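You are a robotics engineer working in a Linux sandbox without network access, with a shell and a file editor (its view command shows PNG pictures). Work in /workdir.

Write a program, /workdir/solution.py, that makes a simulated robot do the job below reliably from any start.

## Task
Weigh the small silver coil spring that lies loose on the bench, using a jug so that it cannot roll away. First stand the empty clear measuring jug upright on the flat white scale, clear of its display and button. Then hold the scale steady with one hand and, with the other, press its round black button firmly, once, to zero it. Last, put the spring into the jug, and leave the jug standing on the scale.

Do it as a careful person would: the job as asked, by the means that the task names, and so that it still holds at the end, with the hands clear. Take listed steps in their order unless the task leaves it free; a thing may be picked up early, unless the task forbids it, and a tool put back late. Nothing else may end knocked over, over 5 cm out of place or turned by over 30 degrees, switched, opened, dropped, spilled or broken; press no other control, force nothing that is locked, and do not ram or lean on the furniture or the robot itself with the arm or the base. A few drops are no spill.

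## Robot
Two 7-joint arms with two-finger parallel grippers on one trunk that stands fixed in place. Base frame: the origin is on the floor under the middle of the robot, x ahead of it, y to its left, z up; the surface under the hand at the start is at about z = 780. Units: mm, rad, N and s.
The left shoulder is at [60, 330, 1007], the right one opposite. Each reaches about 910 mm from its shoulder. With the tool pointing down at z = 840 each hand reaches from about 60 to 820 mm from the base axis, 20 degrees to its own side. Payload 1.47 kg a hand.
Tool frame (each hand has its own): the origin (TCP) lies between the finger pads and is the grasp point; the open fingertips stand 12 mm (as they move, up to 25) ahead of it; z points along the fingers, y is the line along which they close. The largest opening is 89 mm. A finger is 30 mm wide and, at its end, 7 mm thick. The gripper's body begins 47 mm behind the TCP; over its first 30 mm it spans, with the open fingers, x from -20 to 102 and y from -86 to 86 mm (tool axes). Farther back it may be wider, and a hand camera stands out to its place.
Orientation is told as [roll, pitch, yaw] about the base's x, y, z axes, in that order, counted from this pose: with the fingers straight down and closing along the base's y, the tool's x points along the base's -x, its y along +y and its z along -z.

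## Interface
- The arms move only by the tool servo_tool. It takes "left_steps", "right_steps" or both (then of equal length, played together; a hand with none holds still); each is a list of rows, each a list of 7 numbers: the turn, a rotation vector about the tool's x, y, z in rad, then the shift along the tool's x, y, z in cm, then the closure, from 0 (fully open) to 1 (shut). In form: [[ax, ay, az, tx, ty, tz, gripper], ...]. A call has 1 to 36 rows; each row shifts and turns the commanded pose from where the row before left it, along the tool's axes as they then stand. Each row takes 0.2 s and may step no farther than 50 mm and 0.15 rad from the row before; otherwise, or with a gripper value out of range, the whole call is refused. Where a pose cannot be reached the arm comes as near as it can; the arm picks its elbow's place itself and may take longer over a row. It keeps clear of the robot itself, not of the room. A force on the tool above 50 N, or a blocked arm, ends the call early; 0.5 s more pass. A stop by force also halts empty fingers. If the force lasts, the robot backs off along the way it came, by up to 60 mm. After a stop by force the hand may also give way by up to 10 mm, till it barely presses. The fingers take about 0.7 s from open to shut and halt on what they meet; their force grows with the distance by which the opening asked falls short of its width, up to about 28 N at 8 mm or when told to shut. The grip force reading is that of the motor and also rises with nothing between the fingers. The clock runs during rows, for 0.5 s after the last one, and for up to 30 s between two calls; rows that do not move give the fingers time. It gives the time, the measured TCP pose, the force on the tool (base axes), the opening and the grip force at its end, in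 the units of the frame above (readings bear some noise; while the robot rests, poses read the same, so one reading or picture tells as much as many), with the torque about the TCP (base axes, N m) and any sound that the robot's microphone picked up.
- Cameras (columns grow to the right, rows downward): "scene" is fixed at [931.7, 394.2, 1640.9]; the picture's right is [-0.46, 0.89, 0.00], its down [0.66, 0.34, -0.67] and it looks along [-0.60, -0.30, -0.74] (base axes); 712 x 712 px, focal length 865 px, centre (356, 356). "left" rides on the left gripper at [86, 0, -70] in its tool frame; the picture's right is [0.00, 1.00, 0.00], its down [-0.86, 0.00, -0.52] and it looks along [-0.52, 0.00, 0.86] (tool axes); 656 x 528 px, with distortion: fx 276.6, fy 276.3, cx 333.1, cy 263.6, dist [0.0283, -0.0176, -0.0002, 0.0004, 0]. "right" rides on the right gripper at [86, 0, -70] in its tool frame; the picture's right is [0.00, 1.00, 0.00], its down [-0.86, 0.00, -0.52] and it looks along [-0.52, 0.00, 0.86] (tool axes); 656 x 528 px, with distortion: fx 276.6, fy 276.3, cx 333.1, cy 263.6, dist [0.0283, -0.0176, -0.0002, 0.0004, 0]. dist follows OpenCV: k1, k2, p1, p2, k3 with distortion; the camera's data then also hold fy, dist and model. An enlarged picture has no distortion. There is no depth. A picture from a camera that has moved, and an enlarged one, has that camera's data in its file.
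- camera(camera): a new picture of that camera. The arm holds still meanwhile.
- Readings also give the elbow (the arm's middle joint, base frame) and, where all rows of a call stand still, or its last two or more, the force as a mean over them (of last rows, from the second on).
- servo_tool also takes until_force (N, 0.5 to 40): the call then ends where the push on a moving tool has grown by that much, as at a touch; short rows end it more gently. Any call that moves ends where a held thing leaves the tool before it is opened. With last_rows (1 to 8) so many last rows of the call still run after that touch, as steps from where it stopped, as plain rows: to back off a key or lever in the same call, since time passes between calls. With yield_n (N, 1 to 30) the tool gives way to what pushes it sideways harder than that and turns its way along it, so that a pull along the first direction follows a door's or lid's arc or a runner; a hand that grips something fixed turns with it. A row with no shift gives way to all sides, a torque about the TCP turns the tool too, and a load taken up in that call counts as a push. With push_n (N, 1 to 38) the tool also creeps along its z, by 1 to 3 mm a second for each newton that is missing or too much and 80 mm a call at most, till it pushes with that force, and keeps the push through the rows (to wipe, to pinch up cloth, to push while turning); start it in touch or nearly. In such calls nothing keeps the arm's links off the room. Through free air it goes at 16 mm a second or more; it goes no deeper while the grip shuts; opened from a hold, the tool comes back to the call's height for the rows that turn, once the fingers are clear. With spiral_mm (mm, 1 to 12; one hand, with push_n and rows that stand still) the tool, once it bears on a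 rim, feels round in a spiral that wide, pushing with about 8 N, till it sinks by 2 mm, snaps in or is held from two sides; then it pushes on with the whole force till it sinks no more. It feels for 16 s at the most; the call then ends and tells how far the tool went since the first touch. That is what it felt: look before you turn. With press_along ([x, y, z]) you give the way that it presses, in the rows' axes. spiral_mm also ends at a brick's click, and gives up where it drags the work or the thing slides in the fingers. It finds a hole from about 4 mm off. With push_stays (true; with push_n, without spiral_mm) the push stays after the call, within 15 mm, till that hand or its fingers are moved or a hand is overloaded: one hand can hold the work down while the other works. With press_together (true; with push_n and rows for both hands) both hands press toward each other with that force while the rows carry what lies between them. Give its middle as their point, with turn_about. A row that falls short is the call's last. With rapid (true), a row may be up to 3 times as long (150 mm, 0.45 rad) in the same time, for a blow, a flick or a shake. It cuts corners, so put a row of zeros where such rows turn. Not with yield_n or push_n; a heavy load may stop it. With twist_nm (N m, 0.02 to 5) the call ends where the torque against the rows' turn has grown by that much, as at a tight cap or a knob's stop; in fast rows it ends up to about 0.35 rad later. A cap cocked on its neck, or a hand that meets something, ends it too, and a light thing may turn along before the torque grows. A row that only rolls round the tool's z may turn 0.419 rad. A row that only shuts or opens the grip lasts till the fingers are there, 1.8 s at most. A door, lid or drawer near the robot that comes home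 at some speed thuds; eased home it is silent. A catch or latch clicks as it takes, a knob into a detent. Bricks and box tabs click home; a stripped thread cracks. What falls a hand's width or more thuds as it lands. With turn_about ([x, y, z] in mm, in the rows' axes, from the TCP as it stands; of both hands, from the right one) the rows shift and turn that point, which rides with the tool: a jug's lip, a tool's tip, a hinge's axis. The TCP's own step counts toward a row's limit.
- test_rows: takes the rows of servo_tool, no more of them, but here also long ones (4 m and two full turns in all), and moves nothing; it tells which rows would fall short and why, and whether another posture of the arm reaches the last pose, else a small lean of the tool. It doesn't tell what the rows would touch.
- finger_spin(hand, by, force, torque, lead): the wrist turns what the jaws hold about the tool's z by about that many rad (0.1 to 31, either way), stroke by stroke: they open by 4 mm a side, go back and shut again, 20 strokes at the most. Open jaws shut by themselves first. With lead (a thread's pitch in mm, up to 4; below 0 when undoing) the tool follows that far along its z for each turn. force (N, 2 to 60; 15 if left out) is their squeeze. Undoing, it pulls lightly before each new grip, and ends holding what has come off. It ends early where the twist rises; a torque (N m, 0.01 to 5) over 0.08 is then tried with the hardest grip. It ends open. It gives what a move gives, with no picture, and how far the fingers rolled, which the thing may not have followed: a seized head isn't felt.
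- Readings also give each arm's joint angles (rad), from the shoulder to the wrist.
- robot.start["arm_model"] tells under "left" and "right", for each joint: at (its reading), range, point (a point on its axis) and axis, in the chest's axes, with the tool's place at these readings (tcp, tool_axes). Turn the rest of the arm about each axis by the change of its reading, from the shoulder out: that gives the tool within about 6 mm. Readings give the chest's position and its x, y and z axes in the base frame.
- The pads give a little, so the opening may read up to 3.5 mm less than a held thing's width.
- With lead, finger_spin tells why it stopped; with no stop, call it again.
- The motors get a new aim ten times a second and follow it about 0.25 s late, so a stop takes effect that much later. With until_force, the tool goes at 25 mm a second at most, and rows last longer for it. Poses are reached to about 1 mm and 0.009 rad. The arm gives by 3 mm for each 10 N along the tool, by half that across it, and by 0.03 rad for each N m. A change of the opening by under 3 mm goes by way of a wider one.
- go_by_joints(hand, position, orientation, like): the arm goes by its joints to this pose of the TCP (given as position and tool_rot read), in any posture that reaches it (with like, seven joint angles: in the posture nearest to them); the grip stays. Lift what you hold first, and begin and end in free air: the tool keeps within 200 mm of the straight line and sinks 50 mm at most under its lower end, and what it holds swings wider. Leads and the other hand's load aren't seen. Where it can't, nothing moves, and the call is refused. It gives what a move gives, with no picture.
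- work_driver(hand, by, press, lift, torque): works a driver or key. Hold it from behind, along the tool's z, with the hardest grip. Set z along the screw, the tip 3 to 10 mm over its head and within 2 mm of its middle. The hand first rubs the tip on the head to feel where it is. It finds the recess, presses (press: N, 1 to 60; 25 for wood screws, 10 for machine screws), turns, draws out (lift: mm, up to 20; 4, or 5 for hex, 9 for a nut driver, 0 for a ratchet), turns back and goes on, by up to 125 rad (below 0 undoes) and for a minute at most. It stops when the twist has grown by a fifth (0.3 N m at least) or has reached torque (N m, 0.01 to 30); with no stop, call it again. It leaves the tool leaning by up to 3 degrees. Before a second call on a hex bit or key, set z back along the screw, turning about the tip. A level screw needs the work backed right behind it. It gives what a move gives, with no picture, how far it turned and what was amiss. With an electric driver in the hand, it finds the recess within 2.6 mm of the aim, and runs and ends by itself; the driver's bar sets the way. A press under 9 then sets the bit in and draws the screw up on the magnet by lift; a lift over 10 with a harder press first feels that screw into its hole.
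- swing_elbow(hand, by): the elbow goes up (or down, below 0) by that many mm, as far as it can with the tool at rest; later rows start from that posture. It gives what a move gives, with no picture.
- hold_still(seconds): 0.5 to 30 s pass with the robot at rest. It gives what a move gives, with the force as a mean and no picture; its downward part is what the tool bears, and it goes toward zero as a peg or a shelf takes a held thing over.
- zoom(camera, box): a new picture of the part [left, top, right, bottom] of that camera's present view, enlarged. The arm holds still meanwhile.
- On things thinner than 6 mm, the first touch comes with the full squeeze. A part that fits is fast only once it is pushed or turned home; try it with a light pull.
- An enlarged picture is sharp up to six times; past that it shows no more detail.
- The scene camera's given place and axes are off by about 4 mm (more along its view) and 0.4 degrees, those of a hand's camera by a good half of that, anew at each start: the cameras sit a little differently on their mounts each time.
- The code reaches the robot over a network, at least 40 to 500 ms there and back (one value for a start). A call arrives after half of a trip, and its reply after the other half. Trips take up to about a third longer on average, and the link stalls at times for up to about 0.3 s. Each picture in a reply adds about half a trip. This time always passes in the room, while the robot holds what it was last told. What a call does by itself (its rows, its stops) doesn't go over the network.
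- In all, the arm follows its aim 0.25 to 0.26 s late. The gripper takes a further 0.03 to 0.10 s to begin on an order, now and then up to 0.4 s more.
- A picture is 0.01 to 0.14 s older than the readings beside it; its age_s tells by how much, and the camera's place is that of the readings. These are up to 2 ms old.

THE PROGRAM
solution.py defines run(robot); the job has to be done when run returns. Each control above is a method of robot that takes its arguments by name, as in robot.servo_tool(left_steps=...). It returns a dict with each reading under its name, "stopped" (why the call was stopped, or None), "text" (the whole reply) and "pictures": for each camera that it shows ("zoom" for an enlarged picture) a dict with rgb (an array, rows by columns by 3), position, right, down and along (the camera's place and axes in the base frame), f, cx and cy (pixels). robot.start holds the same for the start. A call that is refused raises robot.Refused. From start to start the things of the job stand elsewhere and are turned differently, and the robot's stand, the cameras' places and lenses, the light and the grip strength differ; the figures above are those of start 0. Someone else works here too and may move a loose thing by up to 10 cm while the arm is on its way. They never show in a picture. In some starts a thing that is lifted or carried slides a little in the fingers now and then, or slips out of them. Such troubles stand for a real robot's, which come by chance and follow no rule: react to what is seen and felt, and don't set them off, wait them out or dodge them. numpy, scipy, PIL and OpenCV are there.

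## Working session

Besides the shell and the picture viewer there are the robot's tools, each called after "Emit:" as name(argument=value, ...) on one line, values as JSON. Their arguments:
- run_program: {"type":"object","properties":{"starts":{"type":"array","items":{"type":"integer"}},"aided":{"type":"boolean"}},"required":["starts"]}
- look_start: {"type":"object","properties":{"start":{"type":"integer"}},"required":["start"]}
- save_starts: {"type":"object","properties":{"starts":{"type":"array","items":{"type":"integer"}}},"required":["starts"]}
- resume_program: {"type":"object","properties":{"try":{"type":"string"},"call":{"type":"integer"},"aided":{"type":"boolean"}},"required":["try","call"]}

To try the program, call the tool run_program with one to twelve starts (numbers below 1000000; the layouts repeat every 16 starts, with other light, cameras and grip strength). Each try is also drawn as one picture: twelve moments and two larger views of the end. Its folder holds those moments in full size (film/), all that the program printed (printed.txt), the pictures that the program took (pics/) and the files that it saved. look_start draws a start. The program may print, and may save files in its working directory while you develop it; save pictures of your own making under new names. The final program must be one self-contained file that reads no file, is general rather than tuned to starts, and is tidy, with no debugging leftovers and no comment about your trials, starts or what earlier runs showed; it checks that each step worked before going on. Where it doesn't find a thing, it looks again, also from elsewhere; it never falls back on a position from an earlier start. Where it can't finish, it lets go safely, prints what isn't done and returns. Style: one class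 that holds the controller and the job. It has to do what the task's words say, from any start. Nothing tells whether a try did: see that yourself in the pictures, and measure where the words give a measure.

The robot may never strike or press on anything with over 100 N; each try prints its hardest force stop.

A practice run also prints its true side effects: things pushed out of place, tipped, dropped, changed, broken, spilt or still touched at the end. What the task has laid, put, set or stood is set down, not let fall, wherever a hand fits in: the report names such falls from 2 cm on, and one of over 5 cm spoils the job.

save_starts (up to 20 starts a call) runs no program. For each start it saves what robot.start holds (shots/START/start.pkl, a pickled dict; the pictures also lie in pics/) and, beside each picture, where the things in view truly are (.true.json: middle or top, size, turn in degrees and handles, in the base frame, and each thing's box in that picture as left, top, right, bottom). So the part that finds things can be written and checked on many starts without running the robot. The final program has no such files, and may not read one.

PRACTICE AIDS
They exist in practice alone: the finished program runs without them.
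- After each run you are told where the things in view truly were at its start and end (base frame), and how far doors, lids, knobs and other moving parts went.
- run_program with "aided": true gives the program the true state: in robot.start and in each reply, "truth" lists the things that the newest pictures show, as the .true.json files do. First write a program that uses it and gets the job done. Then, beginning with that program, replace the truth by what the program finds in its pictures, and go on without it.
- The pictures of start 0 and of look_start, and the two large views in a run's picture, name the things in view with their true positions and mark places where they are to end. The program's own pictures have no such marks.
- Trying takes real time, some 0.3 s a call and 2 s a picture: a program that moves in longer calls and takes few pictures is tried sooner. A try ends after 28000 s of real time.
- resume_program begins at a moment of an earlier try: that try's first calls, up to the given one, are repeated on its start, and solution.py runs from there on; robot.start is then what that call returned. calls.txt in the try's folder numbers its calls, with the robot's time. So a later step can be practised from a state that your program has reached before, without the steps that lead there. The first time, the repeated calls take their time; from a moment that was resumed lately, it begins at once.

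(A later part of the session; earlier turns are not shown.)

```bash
                  for route in routes]
        cost = (shortfall(np.minimum(trace - low, high - trace).min((1, 2)), 0.06, 0.4)
                + shortfall(-miss, -6, -1) + np.maximum(1 - trace[..., 5].min(1) / 0.3, 0)
                + shortfall(gap.reshape(len(routes), -1).min(1), 15, 70) + 3.0 * np.array(missed)
                + 0.02 * abs(np.diff(trace, axis=1)).sum((1, 2))
                + 0.02 * abs(trace[:, 0] - self.angles(hand)).sum(1))
        return cost, goals

    def clutter_cost(self, points):
        """The cost of bringing these points (routes by points by 3) near the clutter."""
        cells = np.rint((points[..., :2] - MAP_MIDDLE[:2] + MAP_HALF) / MAP_GRAIN).astype(int)
        cells = np.clip(cells, 0, np.array(self.clutter[0].shape) - 1)
        large, small = (distance[cells[..., 0], cells[..., 1]] for distance in self.clutter)
        height = points[..., 2] - BENCH
        near_large = np.maximum(70 - large, 0) / 35 * np.interp(height, (80, 180), (1.0, 0.6))
        near_small = np.maximum(12 - np.hypot(small, np.maximum(height - 18, 0)), 0) / 6
        return near_large.max(1) ** 2 + near_small.max(1) ** 2

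    def plan_touches(self, hand, ways, jug, handle):
        """The better of these (pose, cost) ways to set the shut fingertips down beside the jug.

        Gives their costs, their routes, and the arm's balls at each of the routes' three goals.
        """
        routes = [approach(pose, 150) for pose, _ in ways]
        points = swept([[route[0], *(backed(route[2], way) for way in (0, 50, 100, 150))]
                        for route in routes], 0.0)
        costs = (np.array([cost for _, cost in ways]) + self.clutter_cost(points)
                 + shortfall(jug_gap(jug, points, handle).min(1), 7, 28))
        free = [k for k in np.argsort(costs)[:120] if np.isfinite(costs[k])]
        if not free:
            raise RuntimeError("the jug leaves no room for the hands")
        strain, angles = self.strain(hand, [routes[k] for k in free])
        best = np.argsort(costs[free] + strain)[:60]
        return ((costs[free] + strain)[best], [routes[free[k]] for k in best],
                [arm_balls(self.models[hand], angles[best, k]) for k in range(3)])

    def plan_zeroing(self, jug, handle=True):
        """Which hand holds the scale, and the routes of the holding and of the pressing hand."""
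        holds, presses, options = scale_holds(self.scale), button_presses(self.scale, jug), []
        for hand in HANDS:
            hold_cost, hold, hold_arm = self.plan_touches(hand, holds, jug, handle)
            press_cost, press, press_arm = self.plan_touches(other(hand), presses, jug, handle)
            gap = np.min([arm_gap(hold_arm[2], balls) for balls in press_arm], axis=0)
            total = hold_cost[:, None] + press_cost + 2 * shortfall(gap, 10, 70)
            i, j = np.unravel_index(total.argmin(), total.shape)
            options.append((total[i, j], hand, hold[i], press[j]))
        return choose(options, "hold the scale and press its button")

    def plan_carry(self):
        """The hand, the jug's place, and the grasp that leave most room for the zeroing."""
        pan = Thing(on(self.scale, *PAN), 0.0, 0.0)
        hands = swept([[backed(route[2], way) for route in self.plan_zeroing(pan, False)[1:]
                        for way in (0, 50, 100, 150)]], 0.0)
        choices, costs = [], []
        for turned in np.radians(np.arange(0, 181, 15)):
            target = pan._replace(yaw=self.scale.yaw + turned)
            room = 12 * shortfall(jug_gap(target, hands).min(), -60, 40)
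            for angle, flip in product(np.radians((-115, -90, -65, 65, 90, 115)), (-1, 1)):
                choices.append((target, angle, flip))
                costs.append(room + 0.1 * abs(abs(angle) - np.pi / 2))
        routes = [carry_route(self.jug, *choice) for choice in choices]
        costs += self.clutter_cost(swept([route[1:2] for route in routes], JUG_OPENING))
        outline = on(self.jug, [100, -73, 0, 0], [0, 0, 60, -60], 80)
        options = []
        for hand in HANDS:
            points, swings = [], []
            for _, take, lifted, over in routes:
                points.append(np.concatenate([pose.p + (outline - take.p) @ take.R @ pose.R.T
                                              for pose in self.line(hand, lifted, over, steps=6)]))
                swings.append(self.twist(hand, over)[0] - self.twist(hand, lifted)[0])
            total = (costs + self.strain(hand, routes)[0] + 0.15 * np.abs(swings)
                     + self.clutter_cost(np.array(points)))
            options.append((total.min(), hand, *choices[total.argmin()]))
        return choose(options, "carry the jug to the scale")

    def plan_pick(self, spring):
        """The hand and the grip for the spring; rather a hand that also reaches the jug."""
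        leans = np.radians((0, -12, 12, -25, 25, -35, 35))
        grips = [Grip(*grip) for grip in product(range(4), leans, (0, -7, 7))]
        routes = [approach(spring_grasp(spring, grip), 90) for grip in grips]
        costs = []
        for grip, route in zip(grips, routes):
            points = swept([[*route, backed(route[2], 45), raised(route[1], 60)]],
                           spring_opening(grip))
            cost = 2 * abs(grip.lean) + 0.7 * (grip.quarter % 2) + 0.06 * abs(grip.aside)
            cost += self.clutter_cost(points)[0] + shortfall(jug_gap(self.jug, points).min(), 4, 25)
            if spring.p[2] < SCALE_TOP:
                cost += 3 * shortfall(scale_gap(self.scale, points).min(), -4, 10)
            costs.append(cost)
        options = []
        for hand in HANDS:
            total = costs + self.strain(hand, routes)[0] + min(self.rate_drops(hand)[0], 6.0)
            options.append((total.min(), hand, grips[total.argmin()]))
        return choose(options, "grasp the spring")

    def rate_drops(self, hand):
        """The cost and the tool's axes of this hand's best way into the jug."""
        ways = list(product(np.arange(12) * np.pi / 6, np.radians((0, 8, 16))))
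        routes = [drop_route(self.jug, attitude(yaw, lean, yaw)) for yaw, lean in ways]
        costs = (self.strain(hand, routes)[0] + [2 * lean for _, lean in ways]
                 + self.clutter_cost(swept(routes, SPRING_WIDTH)))
        return costs.min(), routes[costs.argmin()][0].R

    def plan_relay(self, hand):
        """The pose in which to lay the held spring on free bench that both hands reach."""
        poses = [Pose(np.array([x, y, BENCH + TIP]), turn(angle * UP) @ self.load.grasp.R)
                 for x, y, angle in product((450, 500, 550), range(-200, 201, 50), (-1, 0, 1))]
        routes = [approach(pose, 90) for pose in poses]
        points = swept(routes, FULL_OPENING)
        costs = (sum(self.strain(arm, routes)[0] for arm in (hand, other(hand)))
                 + shortfall(scale_gap(self.scale, points).min(1), 30, 90)
                 + self.clutter_cost(points))
        return choose(zip(costs, poses), "pass the spring to the other hand")[0]

    # Finding things

    def calibrate(self):
        """Correct the hand cameras' places by where they show the open fingertips."""
        fits = [[camera_offset(self.robot.start["pictures"][hand])] for hand in HANDS]
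        if min(found[0].score for found in fits) < FINGER_MATCH:
            self.spread(330, 620)
            for hand, found in zip(HANDS, fits):
                found.append(camera_offset(self.look(hand)))
        for hand, found in zip(HANDS, fits):
            best = max(found, key=score_of)
            if best.score > FINGER_TRACE:
                self.offsets[hand] = best.p

    def surveys(self):
        """Pairs of pictures of the bench, from ever new places."""
        for count, (side, x) in enumerate(((260, 420), (500, 420), (160, 540), (380, 560))):
            self.spread(side, x)
            pictures = [self.look(hand) for hand in HANDS]
            if count == 0:
                self.clutter = map_clutter(pictures)
            yield pictures

    def look_down(self, point, height, hand=None):
        """Bring a camera, by default the nearer one, over a point; gives its hand."""
        hand = hand or ("left" if point[1] > 0 else "right")
        self.set_opening(hand, FULL_OPENING)
        self.travel(hand, overhead((point[0] - 20, point[1]), height))
        return hand

    def see_scale(self, picture):
        """Update the scale's place from a picture; tells whether it showed the scale."""
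        scale = find_scale(picture, self.scale.p, 150) or track_scale(picture, self.scale)
        self.scale = scale or self.scale
        return scale is not None

    def see_ring(self, picture, near, half):
        """The foot of a jug that stands near this point, on the scale or on the bench, or None."""
        rings = [ring for level in (SCALE_TOP, BENCH)
                 for ring in find_rings(picture, at_level(near, level), half)
                 if ring.score > RING_MATCH and ground(self.scale, ring.p) == level]
        return max(rings, key=score_of, default=None)

    def see_handle(self, picture, ring):
        """The jug on this ring with its handle's heading; one that was known counts for more."""
        jug = find_handle(picture, ring, self.scale)
        if self.jug and apart(self.jug.p, ring.p) < 20 and abs(wrap(self.jug.yaw - jug.yaw)) < 0.3:
            return jug._replace(score=jug.score + HANDLE_LEAD)
        return jug

    def see_spring(self, hand, near, half, least=COIL_TRACE):
        """The spring near this point, from an enlarged picture, or None."""
        spring = find_spring(self.look(hand, near, half + 30), near, half, self.scale)
        return spring if spring and spring.score > least else None

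    def inspect_jug(self, near):
        """Measure a jug that stands near this point, and its handle, from above."""
        hand, seen = None, []
        for height, shift in ((400, 0), (440, 0), (360, 25), (400, -25)):
            hand = self.look_down(near + (shift, shift, 0), height, hand)
            picture = self.look(hand, near, 190)
            ring = self.see_ring(picture, near, 110)
            if ring is None:
                return None
            if apart(ring.p, near) < 35:
                seen.append(self.see_handle(picture, ring))
                if seen[-1].score > HANDLE_LEAD:
                    break
            near = ring.p
        return max(seen, key=score_of, default=None)

    def inspect_scale(self, hand=None):
        """Measure the scale and the jug on it from above; gives the hand that looked."""
        hand = self.look_down(on(self.scale, *PAN), 400, hand)
        picture = self.look(hand, self.scale.p, 230)
        ring = self.see_scale(picture) and self.see_ring(picture, on(self.scale, *PAN), 110)
        if not ring:
            raise RuntimeError("the scale with the jug on it is not where it was")
        jug = self.see_handle(picture, ring)
        self.jug = jug if jug.score > HANDLE_LEAD else ring._replace(yaw=self.jug.yaw)
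        return hand

    def locate(self):
        """Find the scale and the jug anew."""
        for pictures in self.surveys():
            scales = [(apart(scale.p, picture["position"]), scale) for picture in pictures
                      if (scale := find_scale(picture, WORK_MIDDLE, WORK_HALF))]
            rings = [ring for picture, level in product(pictures, (BENCH, SCALE_TOP))
                     for ring in find_rings(picture, at_level(WORK_MIDDLE, level), WORK_HALF)
                     if ring.score > RING_TRACE]
            if scales and rings:
                self.scale = min(scales, key=lambda pair: pair[0])[1]
                jug = self.inspect_jug(max(rings, key=score_of).p)
                if jug:
                    self.jug = jug
                    return
        raise RuntimeError("the scale and a standing jug were not both found")

    def locate_spring(self):
        """Find the spring: on the bench, or else on the scale or in the jug."""
        middle = WORK_MIDDLE + SPRING_WIDTH / 2 * UP
        for pictures in self.surveys():
            spots = [(apart(spot.p, picture["position"]) / 3e4 - spot.score, hand, spot.p)
                     for hand, picture in zip(HANDS, pictures)
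                     for spot in spring_spots(picture, middle, WORK_HALF, 25)
                     if scale_gap(self.scale, spot.p) > 12
                     and self.clutter_cost(spot.p[None, None])[0] < 2]
            tried = []
            for _, hand, near in sorted(spots, key=lambda spot: spot[0]):
                if len(tried) < 6 and all(apart(near, place) > 25 for place in tried):
                    tried.append(near)
                    if spring := self.see_spring(hand, near, 30, COIL_MATCH):
                        return spring
            hand = self.inspect_scale()
            if spring := self.see_spring(hand, on(self.scale, 0, 0, SPRING_WIDTH / 2), 125):
                level = ground(self.scale, spring.p) + SPRING_WIDTH / 2
                return spring._replace(p=at_level(spring.p, level))
        raise RuntimeError("the spring was not found")

    def read_display(self, wished):
        """The number of signs on the display, or None. Any but the wished one is read again."""
        readings = []
        for x, y in ((0, -110), (70, -150), (-70, -150)):
            hand = self.look_down(on(self.scale, x, y), 380)
            if self.see_scale(self.look(hand, self.scale.p, 170)):
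                signs = count_signs(self.look(hand, on(self.scale, *DISPLAY), 50), self.scale)
                if signs == wished:
                    return signs
                readings += [signs] if signs else []
        return readings[0] if len(readings) > 1 else None

    def check_jug(self, hand, tolerance):
        """Make sure that the jug still stands where it did, and refine its place."""
        rings = find_rings(self.look(hand, self.jug.p, 85), self.jug.p, 30)
        if not rings or rings[0].score < RING_TRACE or apart(rings[0].p, self.jug.p) > tolerance:
            raise RuntimeError("the jug is no longer where it was")
        self.jug = self.jug._replace(p=rings[0].p)

    def check_scale(self, hand, tolerance):
        """Make sure that the scale still stands where it did, and refine its place."""
        old = self.scale
        if not self.see_scale(self.look(hand)):
            self.check_jug(hand, tolerance + 4)
        elif apart(old.p, self.scale.p) > tolerance or abs(wrap(old.yaw - self.scale.yaw)) > 0.08:
            raise RuntimeError("the scale is no longer where it was")

    def jug_stands_right(self):
        """Whether the jug's foot is on the pan, with its handle clear of display and button."""
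        foot = within(self.scale, self.jug.p)
        handle = within(self.scale, on(self.jug, 100, 0))
        return abs(foot[2]) < 1 and apart(foot, PAN) < 16 and handle[1] > -45

    def in_jug(self, spring):
        return apart(spring.p, self.jug.p) < JUG_FOOT - 5

    # Step one: the jug

    def place_jug(self):
        """Stand the jug on the scale's pan, unless it stands there."""
        self.locate()
        if self.jug_stands_right():
            return
        hand, target, angle, flip = self.plan_carry()
        turned = target.yaw - self.scale.yaw
        over = self.take_jug(hand, target, angle, flip)
        for _ in range(4):
            self.move(hand, over, pace=22)
            if not self.see_scale(self.look(hand)):
                self.see_scale(self.look(other(hand)))
            target = Thing(on(self.scale, *PAN), self.scale.yaw + turned, 0.0)
            last, over = over, carry_route(self.jug, target, angle, flip)[3]
            if apart(last.p, over.p) < 10:
                break
        self.move(hand, over, pace=10)
        self.set_down(hand, BENCH + WALL_HEIGHT)
        self.jug = target
        self.inspect_scale(hand)
        if not self.jug_stands_right():
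            raise RuntimeError("the jug does not stand right on the pan")

    def take_jug(self, hand, target, angle, flip):
        """Grasp the jug's wall and lift it; gives the pose that holds it over its new place."""
        self.set_opening(hand, JUG_OPENING)
        self.travel(hand, carry_route(self.jug, target, angle, flip)[0])
        self.check_jug(hand, 18)
        _, take, lifted, over = carry_route(self.jug, target, angle, flip)
        self.move(hand, raised(take, 52), pace=15)
        if self.feel(hand, take, 3.0, pace=5):
            raise RuntimeError("a finger met the jug's rim")
        self.check_jug(hand, 8)
        self.grip(hand, 0)
        if not EMPTY < self.opening(hand) < 14:
            raise RuntimeError("the fingers did not take the jug's wall")
        self.load = Load("jug", hand, take)
        self.move(hand, lifted, pace=10)
        return over

    # Step two: the button

    def zero_scale(self):
        """Hold the scale with one hand and press its button with the other, never twice."""
        if not self.clicked:
            holder, hold, press = self.plan_zeroing(self.jug)
            presser = other(holder)
            for hand in HANDS:
                self.set_opening(hand, 0)
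            self.hold_scale(holder, hold)
            self.press_button(presser, press)
            self.move(presser, backed(self.aim[presser], 140), press[0], pace=25)
            self.rest(presser)
            self.move(holder, backed(self.aim[holder], 140), hold[0], pace=25)
        signs = self.read_display(ZERO_SIGNS)
        if signs != ZERO_SIGNS and (signs or not self.clicked):
            raise RuntimeError("the display does not show zero")

    def hold_scale(self, hand, route):
        """Set the fingertips on the scale's edge and bear down on it."""
        planned = self.scale
        self.travel(hand, route[0])
        self.check_scale(hand, 18)
        for goal in (route[1], backed(route[2], 90)):
            self.move(hand, goal, pace=20)
            self.check_scale(hand, 14)
        touch = Pose(on(self.scale, *within(planned, route[2].p)), route[2].R)
        self.move(hand, raised(touch, 17), pace=12)
        if not self.feel(hand, raised(touch, -8), 3.0) or self.pose(hand).p[2] > touch.p[2] + 11:
            raise RuntimeError("the holding hand did not meet the scale's edge")
        self.bear_down(hand)

    def bear_down(self, hand):
        """Push straight down until the hand bears on the scale with about HOLD_FORCE."""
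        for _ in range(9):
            missing = HOLD_FORCE - self.force(hand)[2]
            if missing < 2.5:
                return
            goal = raised(self.aim[hand], -min(missing / 3, 2.5))
            self.play(hand, [goal] * 3)
            self.aim[hand] = goal
        raise RuntimeError("the holding hand finds no firm support")

    def press_button(self, hand, route):
        """One stroke: down till the button is home and pushes back firmly, and up again."""
        self.swing(hand, route[0])
        self.move(hand, route[1], backed(route[2], 70), pace=20)
        expected = at_level(on(self.scale, *BUTTON), BUTTON_TOP)
        button = find_button(self.look(hand, expected, 45), expected, 18)
        if button.score < BUTTON_MATCH:
            raise RuntimeError("the button is not where it was")
        touch = touching(button.p, route[2].R)
        self.move(hand, backed(raised(touch, 9), 25), raised(touch, 9), pace=10)
        self.bear_down(other(hand))
        stroke = self.path(hand, [raised(touch, -15)], pace=2)
        stroke += [raised(stroke[-1], 9), raised(stroke[-1], 18)]
        self.play(hand, stroke, until_force=PRESS_FORCE, last_rows=2)
        self.clicked = "click" in self.state["text"]

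    # Step three: the spring

    def put_spring(self):
        """Put the spring into the jug, and see it there by its coil or else by its weight."""
        spring = self.locate_spring()
        if self.in_jug(spring):
            return
        hand = self.take_spring(spring)
        if not np.isfinite(self.rate_drops(hand)[0]):
            self.move(hand, backed(self.load.grasp, 90), pace=20)
            self.lay(self.plan_relay(hand))
            hand = self.take_spring(self.locate_spring())
        self.lower_into_jug(hand)
        self.inspect_scale(hand)
        spring = self.see_spring(hand, self.jug.p + (SPRING_WIDTH / 2 + 4) * UP, 36)
        if not (self.in_jug(spring) if spring else self.read_display(LOAD_SIGNS) == LOAD_SIGNS):
            raise RuntimeError("the spring is not in the jug")

    def take_spring(self, spring):
        """Grasp the spring where it lies; gives the hand that holds it."""
        hand, grip = self.plan_pick(spring)
        self.set_opening(hand, spring_opening(grip))
        self.travel(hand, approach(spring_grasp(spring, grip), 90)[0])
        confirmed = False
        for distance in (90, 35):
            seen = self.see_spring(hand, spring.p, 25)
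            if seen and apart(seen.p, spring.p) < 16 and abs(np.sin(seen.yaw - spring.yaw)) < 0.5:
                spring = seen._replace(yaw=spring.yaw + wrap(2 * (seen.yaw - spring.yaw)) / 2)
                confirmed = True
            elif seen or (distance == 35 and not confirmed):
                raise RuntimeError("the spring is no longer where it was")
            grasp = spring_grasp(spring, grip)
            self.move(hand, backed(grasp, distance), pace=25)
        if self.feel(hand, grasp, 3.0):
            if self.pose(hand).p[2] > grasp.p[2] + 5:
                raise RuntimeError("a finger met something beside the spring")
            self.move(hand, raised(self.aim[hand], 1.5))
        self.grip(hand, 0)
        if not SPRING_WIDTH - 8 < self.opening(hand) < SPRING_LENGTH + 4:
            raise RuntimeError("the fingers did not take the spring")
        self.load = Load("spring", hand, grasp)
        return hand

    def lower_into_jug(self, hand):
        """Carry the spring over the jug, and let go as deep in it as the hand reaches."""
        way = approach(self.load.grasp, 90)[1::-1]
        for _ in range(3):
            axes = choose([self.rate_drops(hand)], "reach into the jug")[0]
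            self.move(hand, *way, drop_route(self.jug, axes)[0], pace=32)
            ring = self.see_ring(self.look(hand), self.jug.p, 110)
            if ring is None or ring.p[2] < SCALE_TOP:
                raise RuntimeError("the jug is no longer where it was")
            moved, self.jug, way = apart(ring.p, self.jug.p), self.jug._replace(p=ring.p), []
            if moved < 8:
                break
        above, before, inside = drop_route(self.jug, axes)
        self.move(hand, before, backed(inside, 25), pace=20)
        if self.feel(hand, inside, 2.0):
            self.move(hand, backed(self.aim[hand], 4))
        self.let_go(hand, self.opening(hand) + 10)
        self.move(hand, before, above, pace=20)

    # The whole job

    def leave(self):
        """Take both hands clear of the bench."""
        self.withdraw()
        self.spread(330)

    def attempt(self, step, tries, *first):
        """Do a step; after a setback, do these things first and try again. Tells if it is done."""
        for count in range(tries):
            try:
                for action in (*first, step) if count else (step,):
                    action()
                return True
            except (RuntimeError, self.robot.Refused) as setback:
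                print(f"{step.__name__}: {setback}")
        return False

    def run(self):
        undone = ["the jug is not on the scale", "the scale is not zeroed",
                  "the spring is not in the jug"]
        self.attempt(self.calibrate, 2)
        for step in ((self.place_jug, 8, self.withdraw),
                     (self.zero_scale, 4, self.withdraw, self.place_jug),
                     (self.put_spring, 6, self.withdraw, self.place_jug)):
            if not self.attempt(*step):
                break
            undone.pop(0)
        if not self.attempt(self.leave, 3):
            undone.append("the hands are not clear")
        print("Not done: " + "; ".join(undone) if undone else "Done.")


def run(robot):
    Job(robot).run()
E
python3 - <<'E'
exec(open('ed.py').read())
sub(H,'from collections import namedtuple\n','from collections import namedtuple\nfrom itertools import product\n')
sub(H,'''TRAVEL_HEIGHT = BENCH + 245.0
REST = 450.0
''','''
# Moving: the height that clears the jug, how far aside an idle hand rests, and steps per call
# and per planned leg.
TRAVEL_HEIGHT = BENCH + 245.0
REST = 450.0
MOST_ROWS = 36
LEG_STEPS = 7
''')
sub(H,'FULL_OPENING = 89.0\n','FULL_OPENING = 89.0\nEMPTY = 1.5\n')
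sub(H,"# Grasps: the fingers' opening on the way in, and where they take the jug's wall.","# How the jug is taken by its wall and carried, and how hard the scale is held and pressed.")
between(H,'# What a find must score','Pose = namedtuple','''# What a find must score to be believed (a match), or to confirm what is expected (a trace).
FINGER_MATCH, FINGER_TRACE = 0.65, 0.45
COIL_MATCH, COIL_TRACE = 0.38, 0.24
RING_MATCH, RING_TRACE = 0.5, 0.35
BUTTON_MATCH = 0.2
HANDLE_LEAD = 0.03

# The signs on the display: a zero and the unit, or two digits and the unit.
ZERO_SIGNS, LOAD_SIGNS = 2, 3

''')
sub(H,'''def other(hand):''','''# Geometry

def other(hand):''')
sub(V,'''def behind_on_level(''','''def at_level(point, level):
    return np.array([point[0], point[1], level])


def ground(scale, point):
    """The level of what lies under a point: the scale's top, or the bench."""
    return SCALE_TOP if (abs(within(scale, point)[:2]) < SCALE_HALF).all() else BENCH


def behind_on_level(''')
sub(V,'''def clear_view(picture''','''# Seeing

def score_of(thing):
    return thing.score


def zoom_box(picture, middle, half):
    """The part of a picture that takes in a level circle, enlarged six times at the most."""
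    pixels = project(picture, [middle + half * heading(k * np.pi / 4) for k in range(8)])
    size = np.array(picture["rgb"].shape[1::-1])
    span = size * np.clip((np.ptp(pixels, axis=0) / size).max(), 1 / 6, 1)
    corner = np.clip((pixels.min(0) + pixels.max(0) - span) / 2, 0, size - span)
    return [int(edge) for edge in (*corner, *(corner + span))]


def clear_view(picture''')
sub(V,'np.array([near[0], near[1], BUTTON_TOP])','at_level(near, BUTTON_TOP)')
sub(V,'np.array([near[0], near[1], SCALE_TOP])','at_level(near, SCALE_TOP)')
sub(V,'''    """How far a hand's camera sits off its given place, in its own axes, by the open fingertips."""''','''    """How far a hand's camera sits off its given place (in its axes), by the open fingertips."""''')
sub(V,'''    """Fit the scale's top to the edges that stand against the bench. The score is the share found."""''','''    """Fit the scale's top to its edges against the bench. The score is the share found."""''')
sub(V,'''    for box in hand_boxes(opening)[[0, 6, 7, 8, 9, 10, 11, 12, 13]]:''','''    boxes = hand_boxes(opening)
    for box in (boxes[0], *boxes[6:]):''')
sub(V,"the hand as boxes" if False else '''"""The hand as boxes in its tool frame: fingers, links, body, fittings, camera."""''','''"""The hand as boxes in its tool frame: body, fittings, camera, wrist, and the fingers."""''')
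sub(A,'''def arm_frames(model''','''# Arms, hands and their room

def arm_frames(model''')
sub(A,'''def box_gap(points''','''def swept(routes, opening):
    """The hand's points at all poses of each route."""
    points = hand_points(opening)
    return np.array([np.concatenate([pose.p + points @ pose.R.T for pose in route])
                     for route in routes])


def box_gap(points''')
between(A,'def touching(point',None,'''def choose(options, aim):
    """The rest of the cheapest of these options, each of which begins with its cost."""
    best = min(options, key=lambda option: option[0])
    if not np.isfinite(best[0]):
        raise RuntimeError("there is no free way to " + aim)
    return best[1:]


# Poses and routes

def alike(a, b, distance, angle):
    """Whether two poses lie within this distance and about this angle of each other."""
    return np.linalg.norm(a.p - b.p) < distance and abs(a.R - b.R).max() < angle


def backed(pose, distance):
    """The pose drawn back along its fingers."""
    return Pose(pose.p - distance * pose.R[:, 2], pose.R)


def raised(pose, height):
    return Pose(pose.p + height * UP, pose.R)


def aloft(pose):
    """The pose at the height from which a hand can go anywhere."""
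    return raised(pose, max(TRAVEL_HEIGHT - pose.p[2], 0))


def approach(pose, distance):
    """The route to a pose: straight down from aloft, then this far along the fingers."""
    return [aloft(backed(pose, distance)), backed(pose, distance), pose]


def overhead(point, height):
    """The pose in which the hand's camera looks straight down on a point."""
    axes = attitude(np.pi, CAMERA_PITCH, np.pi)
    return Pose(at_level(point, BENCH + height) - axes @ CAMERA_AT, axes)


def lookout(hand, side, x=420.0):
    """The pose from which a hand surveys the bench, this far out on its own side."""
    return overhead((x, side if hand == "left" else -side), 480)


def wall_grasp(jug, angle, flip):
    """The grasp on the jug's wall, at this angle from its handle."""
    toward = jug.yaw + angle
    return Pose(jug.p + WALL_RADIUS * heading(toward) + WALL_HEIGHT * UP,
                attitude(toward + flip * np.pi / 2, WALL_SLOPE, toward))


def carry_route(jug, target, angle, flip):
    """The poses above the jug, at it, lifted, and over its new place."""
    take, put = wall_grasp(jug, angle, flip), wall_grasp(target, angle, flip)
    level = BENCH + CARRY_HEIGHT
    return [raised(take, 75), take, raised(take, level - jug.p[2]),
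            raised(put, level - target.p[2])]


def scale_holds(scale):
    """Poses and costs of holding the scale: fingertips across its edge, where nothing weighs."""
    holds = []
    for (x, y, outward), aside, lean, flip in product(
            HOLDS, np.radians((-36, -18, 0, 18, 36)), np.radians((14, 21, 28, 35)), (0, np.pi)):
        toward = scale.yaw + outward + aside
        axes = attitude(toward + flip, lean, toward)
        holds.append((Pose(on(scale, x, y) - TIP * axes[:, 2], axes),
                      0.5 * lean + 0.3 * abs(aside) + 0.3 * (y < 0)))
    return holds


def touching(point, axes):
    """The pose in which the lowest edge of the shut fingertips lies at this point."""
    downward = -axes[2, :2]
    edge = np.where(abs(downward) > 0.04, np.sign(downward), 0) * (14.0, 6.0)
    return Pose(point - axes @ (*edge, TIP), axes)


def button_presses(scale, jug):
    """Poses and costs of touching the button, with the hand leaning away from the jug."""
    button = at_level(on(scale, *BUTTON), BUTTON_TOP)
    outward = np.arctan2(button[1] - jug.p[1], button[0] - jug.p[0])
    return [(touching(button, attitude(toward + quarter * np.pi / 2, lean, toward)), 1.5 * lean)
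            for toward, lean, quarter in product(outward + np.radians(np.arange(-75, 76, 15)),
                                                 np.radians((0, 8, 15, 22)), range(4))]


def spring_grasp(spring, grip):
    """The pose for this grip on the spring, with the fingertips just above its bed."""
    yaw = spring.yaw + grip.quarter * np.pi / 2
    axes = attitude(yaw, grip.lean, yaw)
    depth = max(SPRING_WIDTH / 2 - 1.5 - 15 * abs(np.sin(grip.lean)), 3.0)
    return Pose(spring.p + grip.aside * heading(yaw) - depth * UP - (TIP + 1) * axes[:, 2], axes)


def spring_opening(grip):
    """The fingers' opening on the way to the spring: round its sides, or round its ends."""
    return (SPRING_LENGTH if grip.quarter % 2 else SPRING_WIDTH) + 24


def drop_route(jug, axes):
    """The route into the jug's mouth, till the fingers' links, which are wider, near its rim."""
    return approach(Pose(jug.p + JUG_HEIGHT * UP + 31 * axes[:, 2], axes), 90)
''')
s=open('src/dev.py').read()
a=s.index('_choose=Job.choose'); b=s.index('_init=Job.__init__')
s=s[:a]+'''_choose=choose
def choose(options,what):
    options=list(options);_log('   costs',what,np.round(sorted(o[0] for o in options)[:3],2)); return _choose(options,what)
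'''+s[b:]
open('src/dev.py','w').write(s)
s=open('t16.py').read()
s=s.replace("_c=Job.choose","_c=choose").replace("def ch(self,o,w):","def choose(o,w):\n    o=list(o)").replace("_c(self,o,w)","_c(o,w)").replace("Job.choose=ch\n","").replace("j.drop_route(ax)","drop_route(j.jug,ax)").replace("p[1],'%.0f'%np.degrees(p[2])","np.array(p[1])")
open('t16.py','w').write(s)
E
./build.sh; awk 'length>100{print FILENAME":"FNR": "length}' final.py; wc -l final.py; python3 t16.py | cut -c1-150 | head -5
cat > lint.py <<'E'
import ast,builtins,re
src=open('final.py').read();t=ast.parse(src)
top={n.name for n in t.body if isinstance(n,(ast.FunctionDef,ast.ClassDef))}|{x.id for n in t.body if isinstance(n,ast.Assign) for tt in n.targets for x in ast.walk(tt) if isinstance(x,ast.Name)}|{(a.asname or a.name) for n in t.body if isinstance(n,(ast.Import,ast.ImportFrom)) for a in n.names}
for n in sorted(top):
    if len(re.findall(r'\b%s\b'%n,src))<2: print('unused',n)
cls=[n for n in t.body if isinstance(n,ast.ClassDef)][0]
meth={f.name for f in cls.body if isinstance(f,ast.FunctionDef)}
attrs=set(re.findall(r'self\.(\w+) =',src))
for a in set(re.findall(r'self\.(\w+)',src))-meth-attrs: print('unknown attr',a)
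for m in meth:
    if 'self.'+m not in src and m not in('__init__','run'): print('unused method',m)
for f in [n for n in t.body+cls.body if isinstance(n,ast.FunctionDef)]:
    loc={x.id for x in ast.walk(f) if isinstance(x,ast.Name) and isinstance(x.ctx,ast.Store)}|{a.arg for x in ast.walk(f) if isinstance(x,ast.arguments) for a in x.args+[y for y in(x.vararg,x.kwarg) if y]}|{x.name for x in ast.walk(f) if isinstance(x,(ast.FunctionDef,ast.ExceptHandler)) and x is not f}
    use={x.id for x in ast.walk(f) if isinstance(x,ast.Name) and isinstance(x.ctx,ast.Load)}
    for u in use-loc-top-set(dir(builtins)): print('undefined',f.name,u)
    for u in loc-use-{'_','self'}: print('unused local',f.name,u)
    for u in loc&top: print('shadows',f.name,u)
E
python3 lint.py
```

```text
1413 final.py
0 [0.9] [0.5] [0.9] [0.1] left right P([ 494. -105.  820.] y84 l21@-96) P([411. 110. 826.] y22 l15@-248) right [0. 0. 0.] drop 0.0 2.] y0 l0@-90) 4s
1 [1.0] [0.5] [1.0] [0.1] left right P([586. -11. 820.] y109 l21@-71) P([420. 149. 826.] y47 l15@-223) right [0. 0. 0.] drop 0.0 2.] y0 l0@-90) 4s
2 [1.3] [0.6] [1.3] [0.2] left left P([458. 177. 820.] y-56 l21@-236) P([622.  50. 826.] y-160 l22@-70) right [0. 0. 0.] drop 0.0 2.] y0 l0@-90) 4s
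3 [1.2] [0.8] [1.2] [0.2] left left P([433. -95. 821.] y-82 l14@-262) P([ 452. -240.  826.] y126 l15@-144) right [0. 0. 0.] drop 0.1 ] y-30 l0@-90) 4s
4 [1.0] [0.5] [1.0] [0.2] left left P([581. 185. 820.] y-152 l21@28) P([399.  44. 826.] y-52 l15@-142) right [0. 0. 0.] drop 0.0 2.] y0 l0@-90) 4s
undefined move pace
unused local swing None
```

```bash
cd /workdir && ls && cat build.sh && wc -l src/*.py solution.py && cat src/head.py
```

```text
base.py
build.sh
chk.py
ed.py
final.py
good_018.py
good_020.py
hold.py
lg.sh
lint.py
m.png
mont.py
pic.py
pics
rl.py
runs
shots
solution.py
src
src_v1
src_v2
start0
t1.py
t10.py
t11.py
t12.py
t13.py
t14.py
t15.py
t16.py
t17.py
t18.py
t19.py
t2.py
t20.py
t3.py
t4.py
t5.py
t6.py
t7.py
t8.py
t9.py
tv.py
util.py
#!/bin/bash
cd /workdir; cat src/head.py src/vision.py src/arm.py src/job.py > final.py
if [ "$1" = final ]; then cp final.py solution.py; else cat final.py src/dev.py $1 > solution.py; fi
python3 -c "import ast;ast.parse(open('solution.py').read())"
   208 src/arm.py
    66 src/collect.py
    65 src/dev.py
   137 src/head.py
   713 src/job.py
    12 src/probe1.py
    26 src/probe_drop.py
   355 src/vision.py
  1478 solution.py
  3060 total
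"""Weigh a coil spring in a jug: jug onto the scale, zero the scale, spring into the jug.

Lengths are in mm, angles in rad, forces in N; places are in the robot's base frame.
"""
from collections import namedtuple
from itertools import product

import cv2
import numpy as np
from scipy import ndimage, optimize
from scipy.spatial.transform import Rotation

HANDS = ("left", "right")
UP = np.array([0.0, 0.0, 1.0])
BENCH = 780.0

# Moving: the height that clears the jug, how far aside an idle hand rests, and steps per call
# and per planned leg.
TRAVEL_HEIGHT = BENCH + 245.0
REST = 450.0
MOST_ROWS = 36
LEG_STEPS = 7

# The part of the bench within the arms' reach, and the map of the clutter round it.
WORK_MIDDLE = np.array([530.0, 0.0, BENCH])
WORK_HALF = (230.0, 800.0)
MAP_MIDDLE = np.array([620.0, 0.0, BENCH])
MAP_HALF = (280.0, 900.0)
MAP_GRAIN = 4.0

# The hand, in its tool frame.
TOOL_DOWN = np.diag([-1.0, 1.0, -1.0])
CAMERA_AT = np.array([86.0, 0.0, -70.0])
CAMERA_PITCH = 0.544
FULL_OPENING = 89.0
EMPTY = 1.5
TIP = 24.0
WRIST = 247.0

# The outline of an open fingertip, in the hand camera's axes (right, down, along).
FINGERTIP = np.array([(44.8, 35.6, 117), (44.7, 27.9, 112), (44.5, 21.0, 107), (46.7, 19.4, 107),
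                      (52.8, 19.4, 107), (52.9, 23.6, 100), (53.0, 27.8, 93)])

# The things. The scale's own x runs across it and its y from the display to the far end.
SCALE_HALF = np.array([85.0, 110.0])
SCALE_TOP = BENCH + 18.0
PAN = (0.0, 18.0)
BUTTON = (55.0, -86.0)
BUTTON_TOP = SCALE_TOP + 3.0
DISPLAY = (0.0, -86.0)
HOLDS = [(x, 110.0, np.pi / 2) for x in (-50.0, -25.0, 0.0, 25.0, 50.0)] + [
    (-85.0, -85.0, np.pi), (-55.0, -110.0, -np.pi / 2)]
JUG_HEIGHT = 145.0
JUG_FOOT = 47.0
JUG_RIM = 60.0
JUG_RING = 40.0
SPRING_LENGTH = 36.0
SPRING_WIDTH = 22.0
SPRING_PITCH = 7.1

# How the jug is taken by its wall and carried, and how hard the scale is held and pressed.
JUG_OPENING = 42.0
WALL_RADIUS = 56.0
WALL_HEIGHT = JUG_HEIGHT - 18.0
WALL_SLOPE = 0.09
CARRY_HEIGHT = 47.0
HOLD_FORCE = 10.0
PRESS_FORCE = 8.0

# What a find must score to be believed (a match), or to confirm what is expected (a trace).
FINGER_MATCH, FINGER_TRACE = 0.65, 0.45
COIL_MATCH, COIL_TRACE = 0.38, 0.24
RING_MATCH, RING_TRACE = 0.5, 0.35
BUTTON_MATCH = 0.2
HANDLE_LEAD = 0.03

# The signs on the display: a zero and the unit, or two digits and the unit.
ZERO_SIGNS, LOAD_SIGNS = 2, 3

Pose = namedtuple("Pose", "p R")
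Thing = namedtuple("Thing", "p yaw score")
Grip = namedtuple("Grip", "quarter lean aside")
Load = namedtuple("Load", "name hand grasp")
Chart = namedtuple("Chart", "rgb seen points grain")


# Geometry

def other(hand):
    return "right" if hand == "left" else "left"


def heading(angle):
    """The level unit vector at this angle from the base's x."""
    return np.array([np.cos(angle), np.sin(angle), 0.0])


def turn(vector):
    """The matrix of a rotation vector."""
    return Rotation.from_rotvec(vector).as_matrix()


def wrap(angle):
    return (angle + np.pi) % (2 * np.pi) - np.pi


def attitude(yaw, lean=0.0, toward=0.0):
    """Tool axes: fingers down, turned by yaw, then the wrist leant over toward a heading."""
    return turn(lean * heading(toward + np.pi / 2)) @ turn(yaw * UP) @ TOOL_DOWN


def split_attitude(axes):
    """The yaw and the lean (a level rotation vector) that make up these tool axes."""
    swing = np.cross(UP, -axes[:, 2])
    size = np.linalg.norm(swing)
    lean = swing * (np.arctan2(size, -axes[2, 2]) / max(size, 1e-9))
    upright = turn(-lean) @ axes @ TOOL_DOWN
    return np.arctan2(upright[1, 0], upright[0, 0]), lean


def camera_axes(picture):
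    return np.array([picture[key] for key in ("right", "down", "along")])


def project(picture, points):
    """The pixels at which a picture shows these points."""
    rays = np.asarray(points, float) - picture["position"]
    depth = np.maximum(rays @ picture["along"], 1e-3)
    x, y = rays @ picture["right"] / depth, rays @ picture["down"] / depth
    if picture.get("dist") is not None:
        k1, k2, p1, p2, k3 = picture["dist"]
        r2 = np.minimum(x * x + y * y, 2.5)
        gain = 1 + r2 * (k1 + r2 * (k2 + r2 * k3))
        x, y = (x * gain + 2 * p1 * x * y + p2 * (r2 + 2 * x * x),
                y * gain + 2 * p2 * x * y + p1 * (r2 + 2 * y * y))
    return np.stack([picture["cx"] + picture["f"] * x,
                     picture["cy"] + picture.get("fy", picture["f"]) * y], -1)
```

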